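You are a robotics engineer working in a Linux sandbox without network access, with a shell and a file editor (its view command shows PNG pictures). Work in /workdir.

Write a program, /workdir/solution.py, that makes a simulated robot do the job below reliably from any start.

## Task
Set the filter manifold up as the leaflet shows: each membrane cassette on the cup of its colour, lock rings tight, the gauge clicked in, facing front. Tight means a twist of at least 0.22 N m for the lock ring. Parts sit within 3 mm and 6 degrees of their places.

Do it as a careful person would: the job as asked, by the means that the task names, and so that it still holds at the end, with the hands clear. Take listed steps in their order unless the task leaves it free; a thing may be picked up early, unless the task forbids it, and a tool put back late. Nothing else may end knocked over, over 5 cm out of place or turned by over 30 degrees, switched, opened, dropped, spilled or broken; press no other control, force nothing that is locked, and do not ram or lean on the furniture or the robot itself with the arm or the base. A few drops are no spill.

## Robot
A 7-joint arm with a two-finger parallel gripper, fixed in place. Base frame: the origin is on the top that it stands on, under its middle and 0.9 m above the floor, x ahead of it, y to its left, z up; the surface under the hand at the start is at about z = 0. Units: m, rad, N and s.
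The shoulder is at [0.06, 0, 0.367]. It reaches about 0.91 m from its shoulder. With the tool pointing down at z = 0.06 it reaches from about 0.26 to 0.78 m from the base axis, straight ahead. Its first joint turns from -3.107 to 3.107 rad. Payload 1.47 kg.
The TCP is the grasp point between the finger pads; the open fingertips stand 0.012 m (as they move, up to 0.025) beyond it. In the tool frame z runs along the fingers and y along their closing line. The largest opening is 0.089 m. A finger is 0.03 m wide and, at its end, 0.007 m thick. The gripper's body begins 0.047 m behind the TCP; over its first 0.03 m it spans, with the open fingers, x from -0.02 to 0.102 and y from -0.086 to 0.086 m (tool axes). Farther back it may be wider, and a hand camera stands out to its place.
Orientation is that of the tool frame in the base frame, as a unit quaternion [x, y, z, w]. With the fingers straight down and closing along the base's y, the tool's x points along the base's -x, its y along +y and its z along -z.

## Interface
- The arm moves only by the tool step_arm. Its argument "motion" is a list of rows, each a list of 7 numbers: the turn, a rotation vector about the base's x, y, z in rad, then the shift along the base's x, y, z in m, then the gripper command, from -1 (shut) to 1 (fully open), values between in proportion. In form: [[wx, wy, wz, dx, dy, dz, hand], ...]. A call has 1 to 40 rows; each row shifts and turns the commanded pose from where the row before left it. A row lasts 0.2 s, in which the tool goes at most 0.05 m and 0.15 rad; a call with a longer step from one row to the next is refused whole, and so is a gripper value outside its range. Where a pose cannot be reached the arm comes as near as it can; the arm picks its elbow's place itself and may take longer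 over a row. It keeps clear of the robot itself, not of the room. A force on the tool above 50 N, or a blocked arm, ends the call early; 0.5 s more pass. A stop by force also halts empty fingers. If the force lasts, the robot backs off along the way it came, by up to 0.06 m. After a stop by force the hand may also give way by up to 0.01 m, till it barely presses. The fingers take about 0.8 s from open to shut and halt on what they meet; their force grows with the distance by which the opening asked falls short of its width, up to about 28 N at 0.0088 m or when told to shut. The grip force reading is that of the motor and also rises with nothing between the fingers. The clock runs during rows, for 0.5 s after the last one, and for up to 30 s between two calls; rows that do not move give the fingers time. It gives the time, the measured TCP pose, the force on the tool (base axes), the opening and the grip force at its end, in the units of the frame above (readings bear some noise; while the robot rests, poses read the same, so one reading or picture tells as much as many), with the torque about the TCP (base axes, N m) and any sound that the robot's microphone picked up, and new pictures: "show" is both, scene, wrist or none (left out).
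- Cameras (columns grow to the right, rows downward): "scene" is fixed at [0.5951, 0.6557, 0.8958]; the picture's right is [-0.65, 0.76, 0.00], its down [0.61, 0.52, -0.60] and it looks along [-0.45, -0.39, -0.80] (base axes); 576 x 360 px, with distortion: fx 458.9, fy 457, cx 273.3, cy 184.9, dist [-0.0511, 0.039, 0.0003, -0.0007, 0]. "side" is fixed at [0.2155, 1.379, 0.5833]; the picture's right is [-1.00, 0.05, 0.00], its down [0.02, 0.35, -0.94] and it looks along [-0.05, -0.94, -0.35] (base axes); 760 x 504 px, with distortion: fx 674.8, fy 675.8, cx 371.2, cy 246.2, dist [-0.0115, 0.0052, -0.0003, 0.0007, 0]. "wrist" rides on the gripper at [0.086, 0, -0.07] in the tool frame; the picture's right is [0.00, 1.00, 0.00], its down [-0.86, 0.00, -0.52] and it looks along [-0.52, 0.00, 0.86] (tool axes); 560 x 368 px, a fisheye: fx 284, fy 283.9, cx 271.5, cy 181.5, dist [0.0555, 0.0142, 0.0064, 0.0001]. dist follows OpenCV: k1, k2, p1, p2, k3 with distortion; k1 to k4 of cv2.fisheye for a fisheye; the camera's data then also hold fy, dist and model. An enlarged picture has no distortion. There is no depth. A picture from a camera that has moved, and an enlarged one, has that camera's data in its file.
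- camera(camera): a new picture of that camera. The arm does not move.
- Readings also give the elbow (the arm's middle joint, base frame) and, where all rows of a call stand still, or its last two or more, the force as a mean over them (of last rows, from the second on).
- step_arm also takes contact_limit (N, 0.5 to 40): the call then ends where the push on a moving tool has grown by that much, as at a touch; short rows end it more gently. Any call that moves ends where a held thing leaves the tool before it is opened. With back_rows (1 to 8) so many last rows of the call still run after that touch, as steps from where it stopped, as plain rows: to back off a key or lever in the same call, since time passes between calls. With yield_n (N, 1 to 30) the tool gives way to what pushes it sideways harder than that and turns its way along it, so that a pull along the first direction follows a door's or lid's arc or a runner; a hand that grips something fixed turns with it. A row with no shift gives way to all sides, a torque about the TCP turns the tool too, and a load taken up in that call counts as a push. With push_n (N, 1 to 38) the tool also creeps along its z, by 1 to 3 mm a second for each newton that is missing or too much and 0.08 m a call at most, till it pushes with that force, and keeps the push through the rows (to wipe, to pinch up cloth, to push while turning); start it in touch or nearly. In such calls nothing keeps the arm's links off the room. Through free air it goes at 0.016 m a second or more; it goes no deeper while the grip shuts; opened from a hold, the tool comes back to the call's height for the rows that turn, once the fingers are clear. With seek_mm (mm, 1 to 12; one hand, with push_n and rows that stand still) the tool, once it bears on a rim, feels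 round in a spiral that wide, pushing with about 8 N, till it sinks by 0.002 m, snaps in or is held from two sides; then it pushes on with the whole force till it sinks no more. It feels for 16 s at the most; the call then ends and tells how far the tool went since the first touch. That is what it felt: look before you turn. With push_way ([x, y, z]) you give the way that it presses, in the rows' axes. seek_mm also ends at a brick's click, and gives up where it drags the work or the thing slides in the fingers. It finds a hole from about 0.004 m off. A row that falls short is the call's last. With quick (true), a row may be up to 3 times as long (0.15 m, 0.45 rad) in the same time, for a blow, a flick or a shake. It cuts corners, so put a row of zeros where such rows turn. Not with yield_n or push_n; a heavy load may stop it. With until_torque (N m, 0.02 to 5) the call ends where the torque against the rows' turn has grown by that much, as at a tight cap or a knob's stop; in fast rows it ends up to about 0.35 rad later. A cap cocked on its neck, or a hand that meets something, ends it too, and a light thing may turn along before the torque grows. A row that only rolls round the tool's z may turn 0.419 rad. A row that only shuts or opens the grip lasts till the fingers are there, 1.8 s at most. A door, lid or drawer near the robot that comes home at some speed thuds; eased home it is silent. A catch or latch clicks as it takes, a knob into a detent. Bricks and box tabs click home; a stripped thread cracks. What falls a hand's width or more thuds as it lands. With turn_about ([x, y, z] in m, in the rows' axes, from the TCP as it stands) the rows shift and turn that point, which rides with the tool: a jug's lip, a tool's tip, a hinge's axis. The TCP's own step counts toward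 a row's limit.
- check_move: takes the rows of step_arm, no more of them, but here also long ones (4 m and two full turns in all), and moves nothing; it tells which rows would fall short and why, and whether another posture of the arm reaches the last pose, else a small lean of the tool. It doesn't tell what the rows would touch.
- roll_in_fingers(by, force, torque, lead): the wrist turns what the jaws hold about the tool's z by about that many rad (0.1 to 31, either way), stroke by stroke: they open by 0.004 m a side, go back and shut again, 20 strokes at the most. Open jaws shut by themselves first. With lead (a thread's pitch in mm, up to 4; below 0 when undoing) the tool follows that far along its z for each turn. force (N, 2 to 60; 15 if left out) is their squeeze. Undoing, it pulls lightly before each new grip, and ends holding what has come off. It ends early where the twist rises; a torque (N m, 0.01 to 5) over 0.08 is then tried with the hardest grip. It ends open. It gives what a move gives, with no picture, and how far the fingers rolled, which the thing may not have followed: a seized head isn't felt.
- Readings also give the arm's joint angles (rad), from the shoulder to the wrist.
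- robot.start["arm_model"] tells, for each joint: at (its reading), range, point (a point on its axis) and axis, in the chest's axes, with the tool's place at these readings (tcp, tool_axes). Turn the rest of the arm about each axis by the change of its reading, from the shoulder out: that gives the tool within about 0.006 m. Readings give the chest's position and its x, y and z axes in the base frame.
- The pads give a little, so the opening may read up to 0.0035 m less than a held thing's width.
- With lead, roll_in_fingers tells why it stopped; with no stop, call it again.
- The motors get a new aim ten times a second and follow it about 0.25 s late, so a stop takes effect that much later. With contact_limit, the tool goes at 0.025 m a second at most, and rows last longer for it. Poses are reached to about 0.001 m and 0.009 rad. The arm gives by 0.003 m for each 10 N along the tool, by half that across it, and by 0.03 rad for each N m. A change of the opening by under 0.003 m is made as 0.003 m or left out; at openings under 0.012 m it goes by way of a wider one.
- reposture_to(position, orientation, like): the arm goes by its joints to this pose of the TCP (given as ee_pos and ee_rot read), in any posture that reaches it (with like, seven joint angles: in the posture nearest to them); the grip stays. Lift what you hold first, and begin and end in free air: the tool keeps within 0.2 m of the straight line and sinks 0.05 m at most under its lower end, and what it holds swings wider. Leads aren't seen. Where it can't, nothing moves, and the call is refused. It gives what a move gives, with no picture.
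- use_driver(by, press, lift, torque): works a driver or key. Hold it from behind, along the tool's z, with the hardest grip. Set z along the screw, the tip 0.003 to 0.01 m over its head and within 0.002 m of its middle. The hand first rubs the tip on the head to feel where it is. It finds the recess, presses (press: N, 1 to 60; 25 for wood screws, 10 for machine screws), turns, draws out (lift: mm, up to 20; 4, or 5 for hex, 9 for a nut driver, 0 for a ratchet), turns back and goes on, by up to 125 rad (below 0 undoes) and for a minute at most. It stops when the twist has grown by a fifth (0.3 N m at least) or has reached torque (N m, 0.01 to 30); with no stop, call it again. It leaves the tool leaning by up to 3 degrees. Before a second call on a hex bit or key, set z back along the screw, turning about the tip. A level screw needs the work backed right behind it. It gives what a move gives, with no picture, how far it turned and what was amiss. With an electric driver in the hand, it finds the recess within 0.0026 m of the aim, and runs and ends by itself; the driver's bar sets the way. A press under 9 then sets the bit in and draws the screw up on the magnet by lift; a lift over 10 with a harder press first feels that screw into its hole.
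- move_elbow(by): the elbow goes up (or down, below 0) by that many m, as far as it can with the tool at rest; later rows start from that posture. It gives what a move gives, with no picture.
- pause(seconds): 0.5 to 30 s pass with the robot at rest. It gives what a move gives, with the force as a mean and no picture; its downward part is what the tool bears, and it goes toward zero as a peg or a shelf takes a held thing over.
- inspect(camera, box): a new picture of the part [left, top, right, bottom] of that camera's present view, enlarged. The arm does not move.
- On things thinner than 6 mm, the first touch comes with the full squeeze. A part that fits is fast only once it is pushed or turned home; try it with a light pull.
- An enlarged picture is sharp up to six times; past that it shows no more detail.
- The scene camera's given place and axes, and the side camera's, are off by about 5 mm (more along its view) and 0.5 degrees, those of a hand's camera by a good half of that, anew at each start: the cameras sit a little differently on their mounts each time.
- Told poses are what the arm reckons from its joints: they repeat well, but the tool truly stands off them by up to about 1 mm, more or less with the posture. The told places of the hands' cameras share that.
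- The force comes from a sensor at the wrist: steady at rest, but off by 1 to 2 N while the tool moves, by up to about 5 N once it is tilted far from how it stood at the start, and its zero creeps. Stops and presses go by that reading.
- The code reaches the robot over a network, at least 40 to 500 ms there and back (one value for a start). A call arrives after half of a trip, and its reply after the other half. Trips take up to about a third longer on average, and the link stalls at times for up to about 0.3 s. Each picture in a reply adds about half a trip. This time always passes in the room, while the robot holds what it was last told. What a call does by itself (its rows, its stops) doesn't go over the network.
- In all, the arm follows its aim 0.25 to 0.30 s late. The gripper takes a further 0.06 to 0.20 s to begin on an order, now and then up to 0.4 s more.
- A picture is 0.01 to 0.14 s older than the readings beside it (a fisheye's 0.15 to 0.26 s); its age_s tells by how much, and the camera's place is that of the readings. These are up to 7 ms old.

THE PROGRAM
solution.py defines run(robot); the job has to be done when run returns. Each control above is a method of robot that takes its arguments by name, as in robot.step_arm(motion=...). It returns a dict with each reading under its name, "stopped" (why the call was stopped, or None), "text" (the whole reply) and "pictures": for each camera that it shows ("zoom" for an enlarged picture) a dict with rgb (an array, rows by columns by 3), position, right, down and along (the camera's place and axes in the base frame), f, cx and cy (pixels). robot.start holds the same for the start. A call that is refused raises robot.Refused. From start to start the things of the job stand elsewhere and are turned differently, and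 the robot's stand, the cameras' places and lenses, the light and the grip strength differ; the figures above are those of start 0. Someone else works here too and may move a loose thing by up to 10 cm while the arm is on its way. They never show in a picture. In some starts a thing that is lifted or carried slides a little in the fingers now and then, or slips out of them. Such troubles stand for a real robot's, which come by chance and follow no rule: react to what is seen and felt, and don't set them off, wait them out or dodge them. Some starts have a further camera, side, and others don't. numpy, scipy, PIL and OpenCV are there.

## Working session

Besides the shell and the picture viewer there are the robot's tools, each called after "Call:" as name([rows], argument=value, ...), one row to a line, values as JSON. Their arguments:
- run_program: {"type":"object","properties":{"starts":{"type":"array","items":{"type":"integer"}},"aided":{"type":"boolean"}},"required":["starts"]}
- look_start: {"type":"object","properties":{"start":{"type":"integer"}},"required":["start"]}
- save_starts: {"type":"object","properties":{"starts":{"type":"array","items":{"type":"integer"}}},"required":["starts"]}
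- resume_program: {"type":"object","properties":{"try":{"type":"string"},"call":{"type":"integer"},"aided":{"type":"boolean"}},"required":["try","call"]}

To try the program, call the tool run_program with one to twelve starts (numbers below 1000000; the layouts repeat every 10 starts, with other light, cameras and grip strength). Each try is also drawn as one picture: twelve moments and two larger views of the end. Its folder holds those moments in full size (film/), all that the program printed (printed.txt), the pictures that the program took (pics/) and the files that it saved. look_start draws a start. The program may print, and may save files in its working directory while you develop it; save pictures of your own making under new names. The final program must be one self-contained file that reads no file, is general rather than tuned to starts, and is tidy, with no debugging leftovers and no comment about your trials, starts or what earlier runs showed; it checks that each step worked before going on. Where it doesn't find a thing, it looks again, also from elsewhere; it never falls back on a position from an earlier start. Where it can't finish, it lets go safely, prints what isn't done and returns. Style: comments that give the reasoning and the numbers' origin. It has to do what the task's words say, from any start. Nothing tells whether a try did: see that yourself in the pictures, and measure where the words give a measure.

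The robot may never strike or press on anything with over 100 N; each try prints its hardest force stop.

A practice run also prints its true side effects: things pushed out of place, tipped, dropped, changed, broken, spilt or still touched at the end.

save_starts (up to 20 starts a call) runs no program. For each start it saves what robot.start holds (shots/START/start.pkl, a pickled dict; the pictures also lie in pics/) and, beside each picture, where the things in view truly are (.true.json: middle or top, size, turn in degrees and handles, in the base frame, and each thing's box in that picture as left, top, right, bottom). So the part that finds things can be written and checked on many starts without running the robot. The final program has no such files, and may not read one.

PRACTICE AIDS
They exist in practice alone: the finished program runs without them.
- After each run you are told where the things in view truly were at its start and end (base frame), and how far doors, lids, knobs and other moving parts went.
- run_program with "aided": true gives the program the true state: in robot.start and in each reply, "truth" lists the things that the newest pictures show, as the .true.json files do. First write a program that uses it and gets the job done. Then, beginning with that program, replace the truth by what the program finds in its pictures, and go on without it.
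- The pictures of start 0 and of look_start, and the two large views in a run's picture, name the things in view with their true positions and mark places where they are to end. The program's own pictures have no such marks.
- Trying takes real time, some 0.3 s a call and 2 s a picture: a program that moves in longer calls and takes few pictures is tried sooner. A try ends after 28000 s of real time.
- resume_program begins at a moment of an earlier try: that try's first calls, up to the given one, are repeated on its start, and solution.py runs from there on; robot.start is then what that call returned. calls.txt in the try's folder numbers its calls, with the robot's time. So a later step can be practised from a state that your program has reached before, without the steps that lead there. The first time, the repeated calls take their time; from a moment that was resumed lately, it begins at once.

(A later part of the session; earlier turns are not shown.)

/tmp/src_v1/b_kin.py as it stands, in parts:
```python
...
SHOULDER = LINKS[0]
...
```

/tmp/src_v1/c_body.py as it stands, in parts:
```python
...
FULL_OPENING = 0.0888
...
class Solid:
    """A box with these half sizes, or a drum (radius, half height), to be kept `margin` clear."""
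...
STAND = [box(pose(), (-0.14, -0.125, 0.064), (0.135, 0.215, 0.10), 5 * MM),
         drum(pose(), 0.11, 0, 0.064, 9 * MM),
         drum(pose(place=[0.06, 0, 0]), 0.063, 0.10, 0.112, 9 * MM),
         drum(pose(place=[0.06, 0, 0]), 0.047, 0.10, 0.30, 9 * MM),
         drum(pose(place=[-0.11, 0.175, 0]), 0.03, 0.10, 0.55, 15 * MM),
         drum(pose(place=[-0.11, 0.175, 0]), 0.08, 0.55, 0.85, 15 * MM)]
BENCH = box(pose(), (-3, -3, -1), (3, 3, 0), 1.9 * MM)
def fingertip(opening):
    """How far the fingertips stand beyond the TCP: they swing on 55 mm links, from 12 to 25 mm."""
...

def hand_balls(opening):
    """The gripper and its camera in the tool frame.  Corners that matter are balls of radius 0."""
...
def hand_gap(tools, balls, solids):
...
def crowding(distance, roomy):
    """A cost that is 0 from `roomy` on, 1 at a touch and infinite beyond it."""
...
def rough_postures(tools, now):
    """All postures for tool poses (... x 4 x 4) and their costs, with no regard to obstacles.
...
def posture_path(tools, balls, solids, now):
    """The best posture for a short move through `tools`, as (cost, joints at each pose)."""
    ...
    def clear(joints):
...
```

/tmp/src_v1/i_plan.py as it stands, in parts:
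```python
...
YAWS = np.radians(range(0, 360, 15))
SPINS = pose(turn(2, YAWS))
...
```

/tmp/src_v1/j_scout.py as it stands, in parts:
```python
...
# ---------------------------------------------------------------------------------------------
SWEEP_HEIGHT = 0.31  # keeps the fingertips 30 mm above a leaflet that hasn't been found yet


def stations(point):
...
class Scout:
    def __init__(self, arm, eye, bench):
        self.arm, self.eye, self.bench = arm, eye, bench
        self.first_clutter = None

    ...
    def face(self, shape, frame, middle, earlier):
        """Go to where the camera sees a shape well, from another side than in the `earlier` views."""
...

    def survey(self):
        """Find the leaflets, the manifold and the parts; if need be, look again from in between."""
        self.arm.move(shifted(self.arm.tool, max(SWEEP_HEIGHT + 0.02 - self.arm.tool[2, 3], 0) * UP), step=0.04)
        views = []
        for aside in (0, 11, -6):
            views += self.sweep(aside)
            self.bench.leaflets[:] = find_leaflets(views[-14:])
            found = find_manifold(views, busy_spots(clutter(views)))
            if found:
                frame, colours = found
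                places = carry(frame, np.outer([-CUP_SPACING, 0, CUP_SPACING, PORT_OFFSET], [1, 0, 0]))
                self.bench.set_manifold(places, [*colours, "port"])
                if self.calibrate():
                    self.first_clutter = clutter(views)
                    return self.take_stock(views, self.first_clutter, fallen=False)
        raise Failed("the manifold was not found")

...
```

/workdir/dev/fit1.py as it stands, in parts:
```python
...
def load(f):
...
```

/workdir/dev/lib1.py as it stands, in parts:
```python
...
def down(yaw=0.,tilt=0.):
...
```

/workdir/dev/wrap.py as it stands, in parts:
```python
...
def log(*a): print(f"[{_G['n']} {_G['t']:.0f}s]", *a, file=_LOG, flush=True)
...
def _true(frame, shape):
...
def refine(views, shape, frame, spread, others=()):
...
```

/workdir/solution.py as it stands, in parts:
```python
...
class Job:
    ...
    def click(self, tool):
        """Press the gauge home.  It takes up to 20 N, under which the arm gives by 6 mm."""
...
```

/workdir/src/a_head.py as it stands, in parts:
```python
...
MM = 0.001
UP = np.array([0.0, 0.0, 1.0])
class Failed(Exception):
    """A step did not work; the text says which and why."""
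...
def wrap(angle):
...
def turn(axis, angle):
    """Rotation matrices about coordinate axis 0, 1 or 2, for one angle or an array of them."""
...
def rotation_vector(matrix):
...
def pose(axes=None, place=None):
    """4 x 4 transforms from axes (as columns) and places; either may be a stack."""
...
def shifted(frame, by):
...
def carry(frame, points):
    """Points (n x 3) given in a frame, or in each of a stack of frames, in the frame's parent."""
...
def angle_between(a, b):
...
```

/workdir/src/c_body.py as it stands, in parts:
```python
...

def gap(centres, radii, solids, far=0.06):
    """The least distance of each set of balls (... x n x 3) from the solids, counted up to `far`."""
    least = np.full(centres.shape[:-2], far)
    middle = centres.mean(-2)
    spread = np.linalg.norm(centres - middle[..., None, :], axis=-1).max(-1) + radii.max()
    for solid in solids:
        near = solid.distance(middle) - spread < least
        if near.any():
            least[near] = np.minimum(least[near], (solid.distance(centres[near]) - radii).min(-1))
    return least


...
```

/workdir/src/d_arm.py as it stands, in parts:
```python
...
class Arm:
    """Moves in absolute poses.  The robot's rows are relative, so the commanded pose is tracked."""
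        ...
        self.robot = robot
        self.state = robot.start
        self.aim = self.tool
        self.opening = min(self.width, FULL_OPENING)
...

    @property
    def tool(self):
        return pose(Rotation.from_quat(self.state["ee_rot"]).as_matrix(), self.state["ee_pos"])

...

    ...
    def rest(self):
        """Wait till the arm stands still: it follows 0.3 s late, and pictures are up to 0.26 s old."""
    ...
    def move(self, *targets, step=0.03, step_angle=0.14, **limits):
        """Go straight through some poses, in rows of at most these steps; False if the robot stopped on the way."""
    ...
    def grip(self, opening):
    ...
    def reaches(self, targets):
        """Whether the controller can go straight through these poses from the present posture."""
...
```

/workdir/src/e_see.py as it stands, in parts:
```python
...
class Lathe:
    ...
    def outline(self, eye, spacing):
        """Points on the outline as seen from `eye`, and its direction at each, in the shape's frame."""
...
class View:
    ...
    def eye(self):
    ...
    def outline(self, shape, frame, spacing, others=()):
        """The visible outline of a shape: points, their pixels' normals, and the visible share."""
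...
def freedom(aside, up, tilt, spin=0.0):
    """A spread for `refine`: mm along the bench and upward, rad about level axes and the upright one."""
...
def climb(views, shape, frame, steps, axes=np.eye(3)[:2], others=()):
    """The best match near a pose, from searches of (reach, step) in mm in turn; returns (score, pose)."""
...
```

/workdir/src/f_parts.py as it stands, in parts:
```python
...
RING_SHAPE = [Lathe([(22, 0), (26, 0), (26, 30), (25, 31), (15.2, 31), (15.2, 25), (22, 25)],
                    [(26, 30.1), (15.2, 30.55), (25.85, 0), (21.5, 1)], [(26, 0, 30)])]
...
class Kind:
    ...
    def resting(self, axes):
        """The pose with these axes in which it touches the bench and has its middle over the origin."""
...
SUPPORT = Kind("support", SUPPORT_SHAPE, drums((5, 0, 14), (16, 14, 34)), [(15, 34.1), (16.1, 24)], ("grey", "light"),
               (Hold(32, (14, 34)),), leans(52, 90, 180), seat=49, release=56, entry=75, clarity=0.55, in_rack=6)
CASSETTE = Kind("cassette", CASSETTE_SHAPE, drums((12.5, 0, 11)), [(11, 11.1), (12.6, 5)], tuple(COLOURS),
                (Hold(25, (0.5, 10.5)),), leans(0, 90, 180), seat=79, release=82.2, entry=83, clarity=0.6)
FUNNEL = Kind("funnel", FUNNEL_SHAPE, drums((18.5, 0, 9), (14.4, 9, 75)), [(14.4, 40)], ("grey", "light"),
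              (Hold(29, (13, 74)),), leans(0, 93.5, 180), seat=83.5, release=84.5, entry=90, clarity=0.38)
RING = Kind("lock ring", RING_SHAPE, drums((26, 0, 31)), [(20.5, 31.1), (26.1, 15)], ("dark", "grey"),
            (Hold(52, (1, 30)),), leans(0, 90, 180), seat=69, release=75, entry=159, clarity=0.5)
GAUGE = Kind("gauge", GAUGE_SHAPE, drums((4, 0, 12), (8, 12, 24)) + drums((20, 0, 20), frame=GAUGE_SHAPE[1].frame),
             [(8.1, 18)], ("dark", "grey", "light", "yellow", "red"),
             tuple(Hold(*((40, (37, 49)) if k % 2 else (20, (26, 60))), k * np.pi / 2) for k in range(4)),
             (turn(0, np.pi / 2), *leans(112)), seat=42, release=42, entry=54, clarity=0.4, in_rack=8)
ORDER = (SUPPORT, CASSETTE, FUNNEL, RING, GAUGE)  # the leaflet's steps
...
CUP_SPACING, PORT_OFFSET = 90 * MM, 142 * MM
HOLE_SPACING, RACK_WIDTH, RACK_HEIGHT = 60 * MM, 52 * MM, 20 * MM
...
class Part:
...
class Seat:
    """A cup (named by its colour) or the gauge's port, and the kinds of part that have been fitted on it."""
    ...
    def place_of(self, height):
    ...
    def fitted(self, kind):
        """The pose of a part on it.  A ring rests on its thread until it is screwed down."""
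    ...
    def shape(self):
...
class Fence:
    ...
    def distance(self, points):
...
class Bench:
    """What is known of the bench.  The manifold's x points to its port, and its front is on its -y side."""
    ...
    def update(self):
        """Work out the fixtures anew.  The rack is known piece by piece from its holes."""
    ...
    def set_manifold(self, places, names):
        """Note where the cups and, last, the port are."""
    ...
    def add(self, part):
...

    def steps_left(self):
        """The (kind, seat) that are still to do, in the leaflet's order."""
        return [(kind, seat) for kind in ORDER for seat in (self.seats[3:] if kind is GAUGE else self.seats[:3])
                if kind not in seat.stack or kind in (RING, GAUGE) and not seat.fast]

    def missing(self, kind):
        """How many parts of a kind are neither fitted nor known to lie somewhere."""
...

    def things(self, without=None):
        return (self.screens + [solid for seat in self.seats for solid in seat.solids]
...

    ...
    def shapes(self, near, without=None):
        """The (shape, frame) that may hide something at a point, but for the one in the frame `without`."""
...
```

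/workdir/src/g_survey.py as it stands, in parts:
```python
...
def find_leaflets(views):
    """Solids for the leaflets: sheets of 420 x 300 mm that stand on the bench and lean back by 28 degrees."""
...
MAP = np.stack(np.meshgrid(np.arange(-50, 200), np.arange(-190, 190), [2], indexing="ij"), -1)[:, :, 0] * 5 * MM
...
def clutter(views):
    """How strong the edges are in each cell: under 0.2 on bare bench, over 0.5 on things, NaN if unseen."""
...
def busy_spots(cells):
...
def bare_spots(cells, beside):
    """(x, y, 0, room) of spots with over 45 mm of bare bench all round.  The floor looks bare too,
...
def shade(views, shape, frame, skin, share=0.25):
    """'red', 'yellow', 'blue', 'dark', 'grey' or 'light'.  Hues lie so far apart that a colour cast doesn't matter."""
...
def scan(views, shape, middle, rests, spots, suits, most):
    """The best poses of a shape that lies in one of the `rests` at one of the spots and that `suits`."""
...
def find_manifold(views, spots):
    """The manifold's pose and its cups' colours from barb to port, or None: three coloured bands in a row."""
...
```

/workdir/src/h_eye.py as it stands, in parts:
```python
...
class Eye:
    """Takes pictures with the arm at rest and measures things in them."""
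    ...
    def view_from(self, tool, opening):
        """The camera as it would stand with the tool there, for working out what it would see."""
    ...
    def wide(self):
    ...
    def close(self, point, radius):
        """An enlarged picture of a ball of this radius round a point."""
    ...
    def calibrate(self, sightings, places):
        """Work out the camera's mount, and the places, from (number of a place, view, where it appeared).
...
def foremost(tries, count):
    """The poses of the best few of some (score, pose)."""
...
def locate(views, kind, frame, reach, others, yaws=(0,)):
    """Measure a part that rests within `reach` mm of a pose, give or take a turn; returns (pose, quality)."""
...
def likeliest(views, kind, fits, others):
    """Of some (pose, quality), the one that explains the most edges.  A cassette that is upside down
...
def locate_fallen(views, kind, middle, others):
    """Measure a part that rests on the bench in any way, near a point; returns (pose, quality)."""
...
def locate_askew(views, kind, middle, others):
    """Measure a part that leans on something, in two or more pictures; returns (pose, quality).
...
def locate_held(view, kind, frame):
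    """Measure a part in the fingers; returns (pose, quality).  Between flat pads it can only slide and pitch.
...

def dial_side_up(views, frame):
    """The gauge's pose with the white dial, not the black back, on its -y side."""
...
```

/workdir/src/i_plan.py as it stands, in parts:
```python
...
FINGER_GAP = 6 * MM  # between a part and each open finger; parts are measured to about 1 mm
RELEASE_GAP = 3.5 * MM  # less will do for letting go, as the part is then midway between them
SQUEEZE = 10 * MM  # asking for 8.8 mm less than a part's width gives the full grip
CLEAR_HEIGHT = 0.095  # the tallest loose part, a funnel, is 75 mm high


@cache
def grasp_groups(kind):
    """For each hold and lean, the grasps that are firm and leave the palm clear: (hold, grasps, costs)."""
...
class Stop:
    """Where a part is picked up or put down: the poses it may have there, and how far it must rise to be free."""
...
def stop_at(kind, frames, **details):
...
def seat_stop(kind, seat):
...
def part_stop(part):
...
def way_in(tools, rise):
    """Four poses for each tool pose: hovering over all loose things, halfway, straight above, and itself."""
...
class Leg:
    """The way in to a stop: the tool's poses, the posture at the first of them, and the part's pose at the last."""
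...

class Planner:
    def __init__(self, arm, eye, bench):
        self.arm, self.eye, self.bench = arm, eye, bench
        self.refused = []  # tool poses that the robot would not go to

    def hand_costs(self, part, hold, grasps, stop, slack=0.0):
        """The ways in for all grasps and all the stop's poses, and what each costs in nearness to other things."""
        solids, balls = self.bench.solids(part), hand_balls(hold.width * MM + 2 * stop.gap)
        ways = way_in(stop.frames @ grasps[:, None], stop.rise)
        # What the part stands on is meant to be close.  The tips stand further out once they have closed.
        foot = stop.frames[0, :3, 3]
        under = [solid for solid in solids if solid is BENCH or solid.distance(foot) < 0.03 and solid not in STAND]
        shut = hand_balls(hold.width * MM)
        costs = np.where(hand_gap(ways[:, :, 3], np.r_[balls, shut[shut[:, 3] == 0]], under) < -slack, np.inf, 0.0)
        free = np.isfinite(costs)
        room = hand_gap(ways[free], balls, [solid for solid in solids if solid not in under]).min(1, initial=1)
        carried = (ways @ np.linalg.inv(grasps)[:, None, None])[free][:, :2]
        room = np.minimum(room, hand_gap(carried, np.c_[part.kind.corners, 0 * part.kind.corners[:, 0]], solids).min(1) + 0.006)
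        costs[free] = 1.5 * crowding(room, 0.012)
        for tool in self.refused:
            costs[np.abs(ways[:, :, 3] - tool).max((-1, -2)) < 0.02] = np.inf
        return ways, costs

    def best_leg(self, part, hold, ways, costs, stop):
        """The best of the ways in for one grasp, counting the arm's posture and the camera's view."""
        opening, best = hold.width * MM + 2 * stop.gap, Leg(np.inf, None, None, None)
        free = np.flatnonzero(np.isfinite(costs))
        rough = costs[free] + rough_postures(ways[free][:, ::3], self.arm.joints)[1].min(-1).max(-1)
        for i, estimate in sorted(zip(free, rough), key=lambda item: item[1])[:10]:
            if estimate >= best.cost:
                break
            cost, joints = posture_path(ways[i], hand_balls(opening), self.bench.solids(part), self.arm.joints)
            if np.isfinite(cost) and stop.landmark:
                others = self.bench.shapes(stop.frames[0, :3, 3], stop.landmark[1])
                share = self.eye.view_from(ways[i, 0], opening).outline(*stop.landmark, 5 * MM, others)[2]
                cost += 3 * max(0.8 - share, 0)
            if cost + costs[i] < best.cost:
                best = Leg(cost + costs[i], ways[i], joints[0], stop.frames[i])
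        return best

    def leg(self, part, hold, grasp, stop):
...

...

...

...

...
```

```bash
cd /workdir; cat src/k_job.py; for f in dev/wrap.py dev/env.py dev/build.sh dev/sub.py dev/plan.py dev/L.py dev/exp.sh; do echo "=== $f"; cat $f; done
```

```text
# ---------------------------------------------------------------------------------------------
# Picking, putting and tightening.
# ---------------------------------------------------------------------------------------------
TOUCH = 7.0  # N; the force reading wanders by 2 N while the tool moves
TIGHT = 0.42  # N m; well over the 0.22 asked for, as readings scatter, and under the 0.55 that the pads can pass on


@dataclass(eq=False)
class Held:
    part: Part
    hold: Hold
    grasp: np.ndarray


class Job:
    def __init__(self, robot):
        self.bench = Bench()
        self.arm = Arm(robot)
        self.eye = Eye(self.arm, self.bench)
        self.scout = Scout(self.arm, self.eye, self.bench)
        self.planner = Planner(self.arm, self.eye, self.bench)
        self.held = None
        self.way_out = []  # tool poses that lead from where the hand works back into free air

    def travel(self, joints):
        balls = hand_balls(self.arm.opening)
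        if self.held:
            corners = carry(np.linalg.inv(self.held.grasp), self.held.part.kind.corners)
            balls = np.r_[balls, np.c_[corners, np.zeros(len(corners))]]
        if not self.arm.travel(joints, balls, self.bench.solids(), CLEAR_HEIGHT):
            self.planner.refused.append(link_frames(joints)[-1])
            raise Failed("the arm found no way there")

    def go_in(self, tools, step=4 * MM):
        """From the hover down to the last pose, feeling for contact; returns how far short it stopped."""
        self.way_out = [tools[-2], tools[0]]
        if self.arm.move(tools[-2], step=5 * MM, contact_limit=TOUCH):
            self.arm.move(tools[-1], step=step, contact_limit=TOUCH)
        return self.arm.tool[2, 3] - tools[-1][2, 3]

    def go_out(self):
        while self.way_out:
            if self.arm.tool[2, 3] < self.way_out[0][2, 3] - MM:
                self.arm.move(self.way_out[0], step=8 * MM)
            del self.way_out[0]

    def squeeze(self, hold):
        self.arm.grip(hold.width * MM - SQUEEZE)
        if abs(self.arm.width - hold.width * MM) > 4 * MM:  # the pads give by up to 3.5 mm
            self.arm.grip(hold.width * MM + 2 * FINGER_GAP)
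            raise Failed("the fingers did not close on the part")

    def let_go(self):
        hold, self.held, self.arm.holding = self.held.hold, None, None
        self.arm.grip(hold.width * MM + 2 * RELEASE_GAP)

    def measure_part(self, part):
        """Measure a loose part from the hover; returns the change of its pose."""
        view = self.eye.close(part.middle, part.kind.size + 0.012)
        others = self.bench.shapes(part.middle, part.frame)
        frame, quality = locate([view], part.kind, part.frame, 9, others, np.radians([0, -8, 8]))
        if quality < part.kind.clarity or shade([view], part.kind.shape, frame, part.kind.skin) not in part.kind.shades:
            self.bench.loose.remove(part)
            raise Failed("the part is no longer where it was")
        change, part.frame = frame @ np.linalg.inv(part.frame), frame
        return change

    def measure_grasp(self):
        """Measure the part in the fingers.  Between flat pads it can only slide along them and pitch."""
        kind, grasp = self.held.part.kind, self.held.grasp
        view = self.eye.close(carry(self.arm.tool @ np.linalg.inv(grasp), [kind.middle])[0], kind.size + 0.01)
        self.held.grasp = np.linalg.inv(locate_held(view, kind, view.tool @ np.linalg.inv(grasp))) @ view.tool

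    def measure_seat(self, seat):
        """Measure a seat from the posture in which the arm will serve it, so that the arm's own error cancels."""
        view = self.eye.close(seat.middle, seat.size + 0.008)
        others = self.bench.shapes(seat.middle, seat.frame)
        if self.held:
            others.append((self.held.part.kind.shape, view.tool @ np.linalg.inv(self.held.grasp)))
        _, frame = climb([view], seat.shape, seat.frame, [(3, 0.75)], others=others)
        frame, quality = refine([view], seat.shape, frame, freedom(1.5, 0.5, 0), others)
        if quality < 0.35:
            raise Failed("the seat is not where it was")
        seat.frame = frame

    def pick(self, part, goal):
        """Take a part in a grasp that also serves at the goal; False if there is no such grasp."""
        for _ in range(6):
            plan = self.planner.transfer(part, part_stop(part), goal)
            if not plan:
                return False
            hold, grasp, leg = plan
            self.arm.grip(hold.width * MM + 2 * FINGER_GAP)
            self.travel(leg.joints)
            tools = self.measure_part(part) @ leg.tools
            if np.abs(tools - leg.tools)[-1, :3, 3].max() > 3 * MM:
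                continue
            if not self.arm.reaches(tools[2:]):
                self.planner.refused.append(leg.tools[-1])
                continue
            if self.go_in(tools) > 2 * MM:
                raise Failed("the fingers met something on the way to the part")
            self.squeeze(hold)
            self.bench.loose.remove(part)
            self.held, self.arm.holding = Held(part, hold, grasp), self.arm.width
            self.go_out()
            self.measure_grasp()
            return True
        raise Failed("the part could not be reached")

    def bring(self, stop):
        """Carry the held part over a stop; returns the way in and the pose that the part will have there."""
        for _ in range(6):
            leg = self.planner.leg(self.held.part, self.held.hold, self.held.grasp, stop)
            if not leg:
                raise Failed("the part can't be put there as it is held")
            self.travel(leg.joints)
            self.measure_grasp()
            frame = leg.frame
            if stop.seat:
                self.measure_seat(stop.seat)
                frame = pose(frame[:3, :3], stop.seat.place_of(self.held.part.kind.release)[:3, 3])
            tools = way_in(frame @ self.held.grasp, stop.rise)
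            if np.abs((tools - leg.tools)[-1] * [1, 1, 1, 20]).max() > 0.07:  # 4 degrees or 3.5 mm: plan anew
                continue
            if self.arm.reaches(tools[2:]):
                return tools, frame
            self.planner.refused.append(leg.tools[-1])
        raise Failed("the part's place could not be reached")

    def park(self, stop):
        """Put the held part down on the bench or in the rack."""
        tools, frame = self.bring(stop)
        if self.go_in(tools) > 4 * MM:
            raise Failed("the part met something while it was put down")
        part = self.held.part
        self.let_go()
        self.bench.add(Part(part.kind, frame, part.shade))
        self.go_out()

    def insert(self, seat):
        """Lower the held part onto its seat and let go."""
        kind = self.held.part.kind
        for _ in range(3):
            tools, _ = self.bring(seat_stop(kind, seat))
            tools[-1, 2, 3] -= 1.2 * MM  # to be sure of reaching the seat despite the errors in height
            if self.go_in(tools, 3 * MM) > 1.7 * MM:  # it may stand on a chamfer, which guides it under a firmer push
                self.arm.move(shifted(tools[-1], -2 * MM * UP), step=2 * MM, contact_limit=2 * TOUCH)
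            if self.arm.tool[2, 3] - tools[-1, 2, 3] < 4.2 * MM:
                if kind is GAUGE:
                    self.click(tools[-1])
                self.let_go()
                return self.go_out()
            self.go_out()
        raise Failed("the part would not go onto its seat")

    def click(self, tool):
        """Press the gauge home.  It takes up to 20 N, under which the arm gives by 6 mm."""
        self.arm.heard = ""
        self.arm.move(shifted(tool, -9 * MM * UP), step=2 * MM, contact_limit=27)

    def sits(self, kind, seat, height):
        """Whether a part of this kind is seen to sit square on the seat with its foot at about this height."""
        frame = seat.place_of(height)
        middle = carry(frame, [kind.middle])[0]
        view, others = self.eye.close(middle, kind.size + 0.008), self.bench.shapes(middle)
        _, found = climb([view], kind.shape, frame, [(4, 0.5)], UP[None], others)
        found, quality = refine([view], kind.shape, found, freedom(0.5, 2, 0.04, 0.08 * (kind is GAUGE)), others)
        askew = np.linalg.norm(rotation_vector(found[:3, :3] @ frame[:3, :3].T))
        return quality > 0.8 * kind.clarity and abs(found[2, 3] - frame[2, 3]) < 2 * MM and askew < np.radians(4.5)

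    def tighten(self, seat):
        """Screw a lock ring down, stroke by stroke, and nip it up."""
        hold = RING.holds[0]
        opening = hold.width * MM + 2 * RELEASE_GAP
        plan = self.planner.stroke(seat)
        if not plan:
            raise Failed("there is no room to turn the ring")
        start, angle, joints = plan
        self.arm.grip(hold.width * MM + 2 * FINGER_GAP)
        self.travel(joints)
        before = seat.frame
        self.measure_seat(seat)
        start = shifted(start, (seat.frame - before)[:3, 3])
        if self.go_in([shifted(start, 0.075 * UP), shifted(start, 0.03 * UP), start]) > 2 * MM:
            raise Failed("the fingers met something on the way to the ring")
        self.way_out = []

        def turned_by(a, sunk=0.0):
            return pose(turn(2, -a) @ start[:3, :3], start[:3, 3] - sunk * UP)

        def turn_to(a, **limits):
            """Clockwise from the stroke's start, in two halves so that the way round is never in doubt."""
            now = self.turned(start)
            return all(self.arm.move(turned_by(b), **limits) for b in ((now + a) / 2, a))

        try:
            for _ in range(int(30 / angle)):
                self.arm.rest()
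                zero = self.arm.state["ft_torque"][2]
                self.squeeze(hold)
                if not turn_to(angle, step_angle=0.11, until_torque=0.15):
                    break
                self.arm.grip(opening)
                turn_to(0, step_angle=0.4)
            twists = []
            for _ in range(40):
                now = self.turned(start)
                if now > angle - 0.1 or not twists:
                    self.arm.grip(opening)
                    turn_to(0, step_angle=0.4)
                    self.squeeze(hold)
                    now = 0
                self.arm.move(turned_by(now + 0.08))
                twists.append(self.arm.state["ft_torque"][2] - zero)
                if np.mean(([0, 0] + twists)[-3:]) > TIGHT:
                    break
            print("twists", np.round(twists, 2))
        finally:
            self.arm.grip(opening)
            self.way_out = [shifted(self.arm.aim, 0.075 * UP)]
        self.go_out()

    def turned(self, start):
        """How far the hand has turned clockwise from a pose."""
        return (0.3 - rotation_vector(self.arm.aim[:3, :3] @ start[:3, :3].T)[2]) % (2 * np.pi) - 0.3

    def fetch(self, kind, seat):
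        """Get a part for this seat into the hand."""
        for attempt in range(4):
            parts = [part for part in self.bench.loose
                     if part.kind is kind and (kind is not CASSETTE or part.shade == seat.name)]
            if parts:
                break
            self.scout.search(attempt)
        else:
            raise Failed("the part was not found")
        part = max(parts, key=lambda part: np.linalg.norm(part.middle - SHOULDER))
        goal = seat_stop(kind, seat)
        if self.pick(part, goal):
            return
        for stop in self.planner.parking(part, goal):
            if self.pick(part, stop):
                self.park(stop)
                if self.pick(self.bench.loose[-1], goal):
                    return
                break
        raise Failed("no grasp was found that brings the part to its seat")

    def fit(self, kind, seat):
        for attempt in range(6):
            try:
                if not self.held:
                    self.fetch(kind, seat)
                self.insert(seat)
                if not self.sits(kind, seat, kind.release if kind is RING else kind.seat):
                    raise Failed("the part does not sit right")
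                seat.stack.append(kind)
                if kind is RING:
                    self.tighten(seat)
                return
            except Failed as trouble:
                print(f"{kind.name} for the {seat.name} seat: {trouble}")
                if isinstance(trouble, Slipped):
                    self.held = self.arm.holding = None
                self.go_out()
        raise Failed(f"the {kind.name} was not fitted")


def run(robot):
    job = Job(robot)
    job.scout.survey()
    for kind in ORDER:
        for seat in job.bench.seats[3:] if kind is GAUGE else job.bench.seats[:3]:
            job.fit(kind, seat)
    job.arm.move(shifted(job.arm.aim, 0.08 * UP))
=== dev/wrap.py


# ======== development wrapper ========
import pickle, sys, time, traceback, os
np.set_printoptions(precision=1, suppress=True, linewidth=200)
_LOG = open('log.txt', 'w'); _G = dict(n=0, truth={}, pics=0, last=[], job=None, t=0)
def log(*a): print(f"[{_G['n']} {_G['t']:.0f}s]", *a, file=_LOG, flush=True)
class _Proxy:
    def __init__(s, r): s._r = r; s.start = r.start; s.Refused = r.Refused
    def __getattr__(s, name):
        f = getattr(s._r, name)
        def call(**k):
            _G['n'] += 1
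            if time.process_time() > _G.get('cpu', 600) or _G['n'] > _G.get('calls', 1100): raise RuntimeError('practice limit')
            try: r = f(**k)
            except s.Refused as e: log('REFUSED', name, str(e)[:150]); raise
            _G['t'] = r.get('time_s', _G['t'])
            if r.get('truth'): _G['last'] = r['truth']
            if r.get('stopped') or r.get('heard'): log('  ', name, 'stop:', str(r.get('stopped'))[:60], 'heard', r.get('heard'), 'F', r.get('wrist_force'), 'z', r.get('ee_pos', [0]*3)[2])
            return r
        return call
def _true(frame, shape):
    kind = next((k for k in ORDER if k.shape is shape), None)
    if not kind: return ''
    mid = carry(frame, [kind.middle])[0]
    T = [t for t in _G['last'] if t['name'].endswith(kind.name)]
    if not T: return kind.name
    t = min(T, key=lambda t: np.linalg.norm(mid - t['centre']))
    return f"{kind.name} err {(mid - t['centre']) * 1000} truetilt {t.get('tilt')}"
_dev = Eye.developed
def _developed(s, picture):
    v = _dev(s, picture); _G['pics'] += 1; v.no = _G['pics']
    who = [f.name for f in traceback.extract_stack()[:-1]][-3:]
    p = dict(picture, position=v.told[:3, 3], w=s.arm.width, mount=s.mount.copy(), truth=_G['last'], who=who, call=_G['n'], tool=s.arm.tool)
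    p['rgb'] = cv2.imencode('.png', picture['rgb'])[1]
    pickle.dump(p, open(f'v{v.no:03d}.pkl', 'wb'))
    return v
Eye.developed = _developed
_refine = refine
_FITS = []
def refine(views, shape, frame, spread, others=()):
    f, q = _refine(views, shape, frame, spread, others)
    who = [x.name for x in traceback.extract_stack()[:-1]][-2:]
    _FITS.append(dict(views=[getattr(v, 'no', 0) for v in views], who=who, start=frame, frame=f, q=q, kind=next((k.name for k in ORDER if k.shape is shape), len(shape))))
    if who[-1] != 'calibrate':
        log('   fit', '/'.join(who), [getattr(v, 'no', 0) for v in views], f'q {q:.2f} at', f[:3, 3] * 1000, f'tilt {np.degrees(angle_between(f[:3, 2], UP)):.1f}', _true(f, shape))
    return f, q
def _trace(cls, name, show=lambda s, a, r: ''):
    f = getattr(cls, name)
    def g(s, *a, **k):
        t = time.process_time(); r = f(s, *a, **k)
        log(name, show(s, a, r), f'({time.process_time() - t:.0f}s)'); return r
    setattr(cls, name, g)
_trace(Eye, 'calibrate', lambda s, a, r: f'{len(a[0])} mount {s.mount[:3, 3] * 1000} {rotation_vector(s.mount[:3, :3]) * 1000} places {(r * 1000).round(1).tolist()}')
_trace(Scout, 'sweep', lambda s, a, r: len(r))
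_trace(Scout, 'candidates', lambda s, a, r: f'{a[1].name} spots {len(a[2])} {[(f[:2, 3] * 1000).round().tolist() for f in r]}')
_trace(Scout, 'take_stock', lambda s, a, r: f'missing {[s.bench.missing(k) for k in ORDER]} bare {len(s.bench.bare)} leaflets {len(s.bench.leaflets)}')
_trace(Planner, 'transfer', lambda s, a, r: f'{a[0].kind.name} ' + (f'lean {np.degrees(angle_between(-r[1][:3, 2], UP)):.0f} cost {r[2].cost:.1f}' if r else 'NONE'))
_trace(Job, 'go_in', lambda s, a, r: f"short {r * 1000:.1f} F {s.arm.state['wrist_force']} miss {(s.arm.tool - a[0][-1])[:2, 3] * 1000}")
_trace(Job, 'sits', lambda s, a, r: f'{a[0].name} {a[1].name} {r}')
_trace(Job, 'squeeze', lambda s, a, r: f"w {s.arm.width} F {s.arm.state['wrist_force']}")
_print = print
def print(*a, **k):
    if k.get('file') is None: log('PRINT', *a)
    _print(*a, **k)
_run = run
def run(robot):
    _G['job'] = None
    try: (globals().get('experiment') or _run)(_Proxy(robot))
    except Exception: log(traceback.format_exc()); _print(traceback.format_exc()[-200:])
    finally: pickle.dump(_FITS, open('fits.pkl', 'wb')); log('cpu', time.process_time())
def _state(job):
    b = job.bench
    return dict(call=_G['n'], mount=job.eye.mount, drifts=job.eye.drifts[-20:], leaflets=[(s.frame, s.half, s.margin) for s in b.leaflets],
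                seats=[(s.name, s.frame, [k.name for k in s.stack]) for s in b.seats], loose=[(p.kind.name, p.frame, p.shade) for p in b.loose],
                manifold=b.manifold, holes=b.holes, bare=b.bare, clutter=np.float16(job.scout.first_clutter), joints=job.arm.joints, opening=job.arm.opening,
                held=job.held and (job.held.part.kind.name, job.held.part.frame, job.held.part.shade, job.held.part.kind.holds.index(job.held.hold), job.held.grasp),
                lens={k: v for k, v in job.eye.lens.items() if k != 'rgb'})
def _load(job, S):
    b, K = job.bench, {k.name: k for k in ORDER}
    job.eye.mount[:] = S['mount']; job.eye.drifts = list(S['drifts']); b.leaflets[:] = [Solid(*s) for s in S['leaflets']]
    b.seats = [Seat(n, f, [K[k] for k in st]) for n, f, st in S['seats']]; b.loose = [Part(K[k], f, s) for k, f, s in S['loose']]
    b.manifold, b.holes, b.bare, job.scout.first_clutter = S['manifold'], S['holes'], S['bare'], np.float64(S['clutter'])
    if S['held']:
        k, f, s, h, g = S['held']; job.held = Held(Part(K[k], f, s), K[k].holds[h], g); job.arm.holding = job.arm.width; job.arm.opening = S['opening']
_fit = Job.fit
def _fit2(s, kind, seat):
    log('=== fit', kind.name, seat.name); pickle.dump(_state(s), open(f"s{_G['n']:04d}.pkl", 'wb')); return _fit(s, kind, seat)
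Job.fit = _fit2
_travel = Job.travel
def _travel2(s, joints):
    try: return _travel(s, joints)
    except Failed:
        pickle.dump(dict(_state(s), goal=joints), open(f"noway{_G['n']:04d}.pkl", 'wb')); raise
Job.travel = _travel2
=== dev/env.py
import pickle,glob,json,sys,time
sys.path.insert(0,'/workdir/dev'); from mont import mont; import L
exec(''.join(open(f).read() for f in sorted(glob.glob('/workdir/src/[a-y]_*.py'))))
np.set_printoptions(precision=4,suppress=True,linewidth=200)
def zview(f,mount):
    c=pickle.load(open(f,'rb')); return View(c,c['w'],mount)
def overlay(v,items,k=1,spacing=1.5*MM,others=()):
    im=cv2.resize(v.rgb[...,::-1].copy(),None,fx=k,fy=k,interpolation=cv2.INTER_CUBIC)
    for shape,frame in items:
        P,n,s=v.outline(shape,frame,spacing,others)
        for u in v.project(P): cv2.circle(im,tuple(int(round(a*8)) for a in (u+.5)*k-.5),8,(0,255,0),-1,cv2.LINE_AA,3)
    return im

def survey(n,mount=None): return [View(p,p['width'],pose() if mount is None else mount) for p in pickle.load(open(L.SURV[n],'rb'))]
def pic(run,no,mount=None):
    d=glob.glob(f'/workdir/runs/{run}*')[0]; p=pickle.load(open(f'{d}/v{no:03d}.pkl','rb')); p['rgb']=cv2.imdecode(p['rgb'],-1)
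    v=View(p,p['w'],p['mount'] if mount is None else mount); v.p=p; v.no=no; return v
def fits(run): return pickle.load(open(glob.glob(f'/workdir/runs/{run}*')[0]+'/fits.pkl','rb'))
def show(ims,cols=4,size=380):
    cv2.imwrite('/workdir/dev/v.png',mont([cv2.resize(i,None,fx=size/max(i.shape),fy=size/max(i.shape),interpolation=cv2.INTER_AREA) for i in ims],cols))
KINDS={k.name:k for k in ORDER}
_w=open('/workdir/dev/wrap.py').read(); exec(_w[_w.index('def _load'):_w.index('_fit = Job.fit')])
class _FakeRobot:
    class Refused(Exception): pass
def job_from(f):
    S=pickle.load(open(glob.glob('/workdir/runs/'+f)[0],'rb')); r=_FakeRobot(); t=link_frames(S['joints'])[-1]
    r.start={'ee_pos':t[:3,3],'ee_rot':Rotation.from_matrix(t[:3,:3]).as_quat(),'joint angles':S['joints'],'grip_width':S['opening']}
    r.camera=lambda camera:{'pictures':{'wrist':dict(S['lens'],rgb=np.zeros((368,560,3),np.uint8))}}
    j=Job(r); _load(j,S); return j,S
=== dev/build.sh
#!/bin/bash
# build.sh [dev] : concatenates the sources; with "dev" the logging wrapper is appended
cd /workdir; cat src/[a-y]_*.py > solution.py
if [ "$1" = dev ]; then cat dev/wrap.py >> solution.py; shift; for f in "$@"; do cat $f >> solution.py; done; fi
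python -m pyflakes solution.py 2>/dev/null; python -c "import ast;ast.parse(open('/workdir/solution.py').read())"
=== dev/sub.py
def sub(f,a,b,n=1):
    import glob
    f=glob.glob(f'/workdir/src/{f}_*.py')[0] if len(f)==1 else f
    s=open(f).read(); assert a in s,(f,a); open(f,'w').write(s.replace(a,b) if n==0 else s.replace(a,b,n))
=== dev/plan.py
exec(open('/workdir/dev/env.py').read())
class FA:
    joints=np.array([0,-.3,0,2.3,0,1.1,0]); robot=None
def world(n):
    T=L.things(n); B=Bench(); V=survey(n); B.leaflets=find_leaflets(V)
    m=[t for t in T if t['name']=='filter manifold'][0]; M=B.manifold=pose(turn(2,np.radians(m['yaw'])),[*m['centre'][:2],0])@pose(place=[.01,0,0])
    B.seats=[Seat(c,M@pose(place=[x,0,0]),[]) for c,x in (('blue',-.09),('yellow',0),('red',.09),('port',.142))]
    for k in (SUPPORT,CASSETTE,FUNNEL,RING,GAUGE):
        for t in T:
            if t['name'].endswith(k.name):
                B.loose.append(Part(k,pose(turn(2,np.radians(t['yaw'])),[*t['centre'][:2],k.in_rack*MM]),t['name'].split()[0]))
                if k.in_rack: B.holes.append(np.array([*t['centre'][:2],0]))
    E=Eye.__new__(Eye); E.bench=B; E.mount=pose(); E.lens=pickle.load(open(L.SURV[n],'rb'))[0]
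    return B,Planner(FA(),E,B)
def desc(g): 
    z=g[:3,2]; return 'lean %3.0f'%np.degrees(np.arctan2(g[2,0],-z[2]))
if __name__=='__main__':
  for n in map(int,sys.argv[1:]):
    B,P=world(n); print('==',n)
    for k in (SUPPORT,CASSETTE,FUNNEL,RING,GAUGE):
        s=k.name[:4]+': '
        for seat in (B.seats[3:] if k is GAUGE else B.seats[:3]):
            part=[p for p in B.loose if p.kind is k and (k is not CASSETTE or p.shade==seat.name)][0]
            t=time.time(); r=P.transfer(part,part_stop(part),seat_stop(k,seat)); t=time.time()-t
            if r:
                hold,g,leg=r; l2=P.leg(part,hold,g,seat_stop(k,seat)); low=carry(g,hand_balls(hold.width*MM)[hand_balls(hold.width*MM)[:,3]==0][:10,:3])[:,2].min()
                s+=f'[{desc(g)} low {low*1000:.0f} {leg.cost:.1f} {l2.cost:.1f} {t:.0f}s'
            else: s+=f'[NONE {t:.0f}s'
            B.loose.remove(part)
            if k is RING:
                t=time.time(); r=P.stroke(seat); s+=' stroke '+(f'{np.degrees(r[1]):.0f}' if r else 'NONE')+f' {time.time()-t:.0f}s'
            s+='] '; seat.stack.append(k)
        print(s,flush=True)
=== dev/L.py
import json,glob,pickle,numpy as np
def things(s):
    T=[]
    for k in (s%10,s%10+10):
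      for f in glob.glob(f'/workdir/shots/{k}/pics/*.true.json'):
        for t in json.load(open(f))['things']:
            if not any(u['name']==t['name'] and np.allclose(u['centre'],t['centre'],atol=.003) for u in T): T.append(t)
    return T
SURV={n:f'/workdir/runs/02{0 if n<3 else 1}_start{n if n<3 else n+10}/survey.pkl' for n in range(10)}
=== dev/exp.sh
#!/bin/bash
# usage: exp.sh "a b c d" < experiment
cd /workdir; : > solution.py; for p in $1; do cat src/${p}_*.py >> solution.py; done
cat >> solution.py <<'X'

import pickle, time
np.set_printoptions(precision=4,suppress=True,linewidth=200)
X
cat >> solution.py
```

View /workdir/start0/pics/000_scene.png

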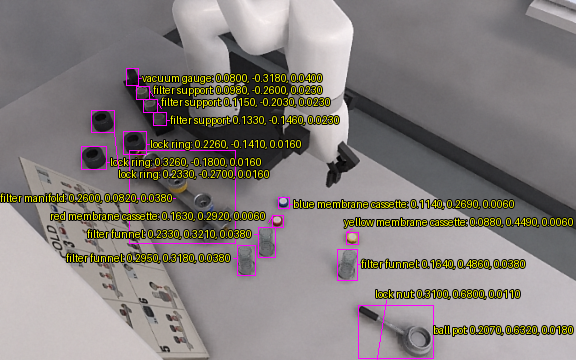

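```bash
cd /workdir; cat > /tmp/ed.py <<'E'
import sys; sys.path.insert(0,'/workdir/dev'); from sub import sub
f='/workdir/src/i_plan.py'; s=open(f).read()
s=s[:s.index('class Planner:')]+'''class Planner:
    def __init__(self, arm, eye, bench):
        self.arm, self.eye, self.bench = arm, eye, bench
        self.refused = []  # tool poses that the robot would not go to, or that did not serve

    def untried(self, tools):
        differences = np.abs(tools[..., None, :, :] - np.reshape(self.refused, (-1, 4, 4)))
        return (differences.max((-1, -2)) > 0.02).all(-1)

    def hand_costs(self, part, hold, grasps, stop, slack=0.0):
        """The ways in for all grasps and all the stop's poses, and what each costs in nearness to other things."""
        solids, balls = self.bench.solids(part), hand_balls(hold.width * MM + 2 * stop.gap)
        ways = way_in(stop.frames @ grasps[:, None], stop.rise)
        # What the part stands on is meant to be close.  The tips stand further out once they have closed.
        foot = stop.frames[0, :3, 3]
        under = [solid for solid in solids if solid is BENCH or solid.distance(foot) < 0.03 and solid not in STAND]
        shut = hand_balls(hold.width * MM)
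        free = hand_gap(ways[:, :, 3], np.r_[balls, shut[shut[:, 3] == 0]], under) > -slack
        free[free] = self.untried(ways[free][:, 3]) & (hand_gap(ways[free][:, :3], balls, under) > -slack).all(1)
        room = hand_gap(ways[free], balls, [solid for solid in solids if solid not in under]).min(1)
        carried = (ways @ np.linalg.inv(grasps)[:, None, None])[free][:, :2]
        room = np.minimum(room, hand_gap(carried, as_balls(part.kind.corners), solids).min(1) + 6 * MM)
        costs = np.full(free.shape, np.inf)
        costs[free] = 1.5 * crowding(room, 0.012)
        return ways, costs

    def best_leg(self, part, hold, ways, costs, stop):
        """The best of the ways in for one grasp, counting the arm's posture and the camera's view."""
        opening, best = hold.width * MM + 2 * stop.gap, Leg(np.inf, None, None, None)
        free = np.flatnonzero(np.isfinite(costs))
        rough = costs[free] + rough_postures(ways[free][:, ::3], self.arm.joints)[1].min(-1).max(-1)
        for i, estimate in sorted(zip(free, rough), key=lambda item: item[1])[:10]:
            if estimate >= best.cost:
                break
            cost, joints = posture_path(ways[i], hand_balls(opening), self.bench.solids(part), self.arm.joints)
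            if np.isfinite(cost) and stop.landmark:
                others = self.bench.shapes(stop.frames[0, :3, 3], stop.landmark[1])
                share = self.eye.view_from(ways[i, 0], opening).outline(*stop.landmark, 5 * MM, others)[2]
                cost += 3 * max(0.8 - share, 0)
            if cost + costs[i] < best.cost:
                best = Leg(cost + costs[i], ways[i], joints[0], stop.frames[i])
        return best

    def leg(self, part, hold, grasp, stop):
        """The way to put a held part down at a stop, or None.  It may have slid, so the tips may just touch there."""
        ways, costs = self.hand_costs(part, hold, grasp[None], stop, slack=3.5 * MM)
        leg = self.best_leg(part, hold, ways[0], costs[0], stop) if np.isfinite(costs).any() else None
        return leg if leg and np.isfinite(leg.cost) else None

    def transfer(self, part, start, goal):
        """The best grasp that serves at both stops, as (hold, grasp, leg at the start), or None."""
        best, least = None, np.inf
        for hold, grasps, costs in grasp_groups(part.kind):
            if least < costs.min() + 1.0:  # two legs cost about 1 at the best
                break
            ends = []
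            for stop in (start, goal):
                ends.append(self.hand_costs(part, hold, grasps, stop))
                free = np.isfinite(ends[-1][1]).any(1)
                ends, grasps, costs = [(ways[free], more[free]) for ways, more in ends], grasps[free], costs[free]
            # A higher grasp often clears more turns of the hand, and so more postures of the arm.
            barred = sum(np.isinf(more).mean(1) for _, more in ends)
            promise = costs + barred + sum(more.min(1) for _, more in ends)
            for i in dict.fromkeys([*np.argsort(promise)[:1], *np.argsort(barred + 0.01 * costs)[:1]]):
                first = self.best_leg(part, hold, ends[0][0][i], ends[0][1][i], start)
                if costs[i] + first.cost < least:
                    total = costs[i] + first.cost + self.best_leg(part, hold, ends[1][0][i], ends[1][1][i], goal).cost
                    if total < least:
                        best, least = (hold, grasps[i], first), total
        return best

    def parkings(self, part):
        """Stops at which to put a part down and take it anew, the handiest first.

        Upright is best.  One that is upside down has to go by way of its side, as the hand can't get under it.
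        """
        def unhandy(places):  # the arm has the most ways to reach a place 0.45 m from its column
            return np.abs(np.linalg.norm(places[..., :2] - SHOULDER[:2], axis=-1) - 0.45)

        kind, bench = part.kind, self.bench
        holes = [hole for hole in sorted(bench.holes, key=unhandy)
                 if all(np.linalg.norm((hole - other.middle)[:2]) > 0.035 for other in bench.loose)]
        bare, spots = bench.bare[:, :3], []
        room = np.min([bench.bare[:, 3]] + [solid.distance(bare + 0.07 * UP) for solid in bench.solids(part)
                                            if solid is not BENCH], 0)
        room = np.min([room] + [solid.distance(bare) for solid in bench.things(part)], 0)
        merit = np.minimum(room, 0.14) - 0.25 * unhandy(bare) - 0.08 * np.linalg.norm(bare - part.middle, axis=1)
        for i in np.argsort(-merit):
            if len(spots) < 3 and room[i] > 0.045 and all(np.linalg.norm(bare[i] - spot) > 0.12 for spot in spots):
                spots.append(bare[i])
        upright = pose(turn(2, YAWS if kind is GAUGE else [0]), kind.in_rack * MM * UP)
        stops = [stop_at(kind, shifted(upright, place)) for place in (holes if kind.in_rack else spots)]
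        side = kind.resting(min(kind.rests, key=lambda axes: abs(axes[2, 2])))
        sides = np.concatenate([SPINS @ side @ SPINS[spin] for spin in (0, 12)])
        return stops + [Stop(shifted(sides, spot)) for spot in spots]

    def stroke(self, seat, tips, width, lengths):
        """A turn of the upright hand round a seat, with its tips at a height and closed to a width (both in mm).

        It is as many steps of 15 degrees long as there is room for, out of `lengths`.  Returns the tool's
        pose at its start, its angle, and the posture HOVER above that; or None.
        """
        balls, solids = hand_balls(width * MM + 2 * FINGER_GAP), self.bench.solids()
        tools = seat.place_of(tips) @ SPINS[::-1] @ pose(turn(1, np.pi), fingertip(width * MM) * UP)
        around = [solid for solid in solids if solid.distance(seat.place_of(90)[:3, 3]) > 0.01]
        costs = np.where(self.untried(tools), crowding(hand_gap(tools, balls, around), 0.008), np.inf)
        best, least = None, np.inf
        for steps in lengths:
            bother = 6 / max(steps, 1)  # short strokes take many grips
            for first in range(len(tools) if least > bother + 1.5 else 0):
                turns = np.arange(first, first + steps + 1) % len(tools)
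                if costs[turns].max() + bother < least:
                    path = np.array([shifted(tools[first], HOVER * UP), *tools[turns]])
                    cost, joints = posture_path(path, balls, solids, self.arm.joints)
                    if cost + costs[turns].max() + bother < least:
                        best, least = (tools[first], steps * YAWS[1], joints[0]), cost + costs[turns].max() + bother
        return best
'''
s=s.replace('''CLEAR_HEIGHT = 0.095  # the tallest loose part, a funnel, is 75 mm high
''','''CLEAR_HEIGHT = 0.095  # the tallest loose part, a funnel, is 75 mm high
HOVER = 0.075  # from a lock ring, this lifts the fingertips 9 mm clear of its funnel
''')
open(f,'w').write(s)
sub('c','''def gap(centres''','''def as_balls(points):
    return np.c_[points, np.zeros(len(points))]


def gap(centres''')
sub('f','''    @property
    def span(self):''','''    def takes(self, part):
        """Whether a part sits right.  Of the task's 3 mm and 6 degrees, some is kept for the error of measuring."""
        kind, local = part.kind, np.linalg.inv(self.frame) @ part.frame
        askew = max(angle_between(local[:3, axis], np.eye(3)[axis]) for axis in ((1, 2) if kind is GAUGE else (2,)))
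        return (askew < np.radians(4.5) and np.hypot(*local[:2, 3]) < 2.6 * MM
                and kind.seat - 2.4 < local[2, 3] / MM < (kind.release if kind is RING else kind.seat) + 2.4
                and all(earlier in self.stack for earlier in ORDER[:ORDER.index(kind)] if kind is not GAUGE)
                and (kind is not CASSETTE or part.shade == self.name))

    @property
    def span(self):''')
sub('f','''    def things(self, without=None):''','''    def shades_sought(self, kind):
        """The shades that a missing part can have: there is one cassette of each colour."""
        known = [part.shade for part in self.loose] + [seat.name for seat in self.seats if kind in seat.stack]
        return [name for name in kind.shades if kind is not CASSETTE or name not in known]

    def things(self, without=None):''')
sub('f','''    def steps_left(self):''','''    def seats_for(self, kind):
        return self.seats[3:] if kind is GAUGE else self.seats[:3]

    def steps_left(self):''')
sub('f','''for seat in (self.seats[3:] if kind is GAUGE else self.seats[:3])
''','''for seat in self.seats_for(kind)
''')
sub('h','''def dial_side_up(''','''def locate_seat(view, seat, shape, others):
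    _, frame = climb([view], shape, seat.frame, [(3, 0.75)], others=others)
    return refine([view], shape, frame, freedom(1.5, 0.5, 0), others)


def locate_seated(views, kind, frame, others):
    """Measure a part that should sit in this pose, but may be higher or lower; returns (pose, quality)."""
    _, frame = climb(views, kind.shape, frame, [(8, 0.5)], UP[None], others)
    _, frame = climb(views, kind.shape, frame, [(1.5, 0.5)], np.eye(3)[:2 if len(views) == 1 else 3], others)
    return refine(views, kind.shape, frame, freedom(1, 2, 0.04, 0.08 * (kind is GAUGE)), others)


def dial_side_up(''')
s=open('/workdir/src/h_eye.py').read()
open('/workdir/src/h_eye.py','w').write(s+'''

def described(views, kind, frame):
    """A measured part, with what its colours tell."""
    frame = dial_side_up(views, frame) if kind is GAUGE else frame
    return Part(kind, frame, shade(views, kind.shape, frame, kind.skin))
''')

f='/workdir/src/j_scout.py'; s=open(f).read()
s=s.replace("self.first_clutter = None","self.background = None  # the bench's clutter without the loose parts")
s=s[:s.index('    def survey(self):')]+'''    def find_seats(self):
        """Sweep till the manifold is found and measured, if need be again from in between; returns the views."""
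        views = []
        for aside in (0, 11, -6):
            views += self.sweep(aside)
            if not self.bench.leaflets:
                self.bench.leaflets = find_leaflets(views)
                self.bench.update()
            found = find_manifold(views, busy_spots(clutter(views)))
            if found:
                frame, colours = found
                places = carry(frame, np.outer([-CUP_SPACING, 0, CUP_SPACING, PORT_OFFSET], [1, 0, 0]))
                self.bench.set_manifold(places, [*colours, "port"])
                if self.calibrate():
                    return views
        raise Failed("the manifold was not found")

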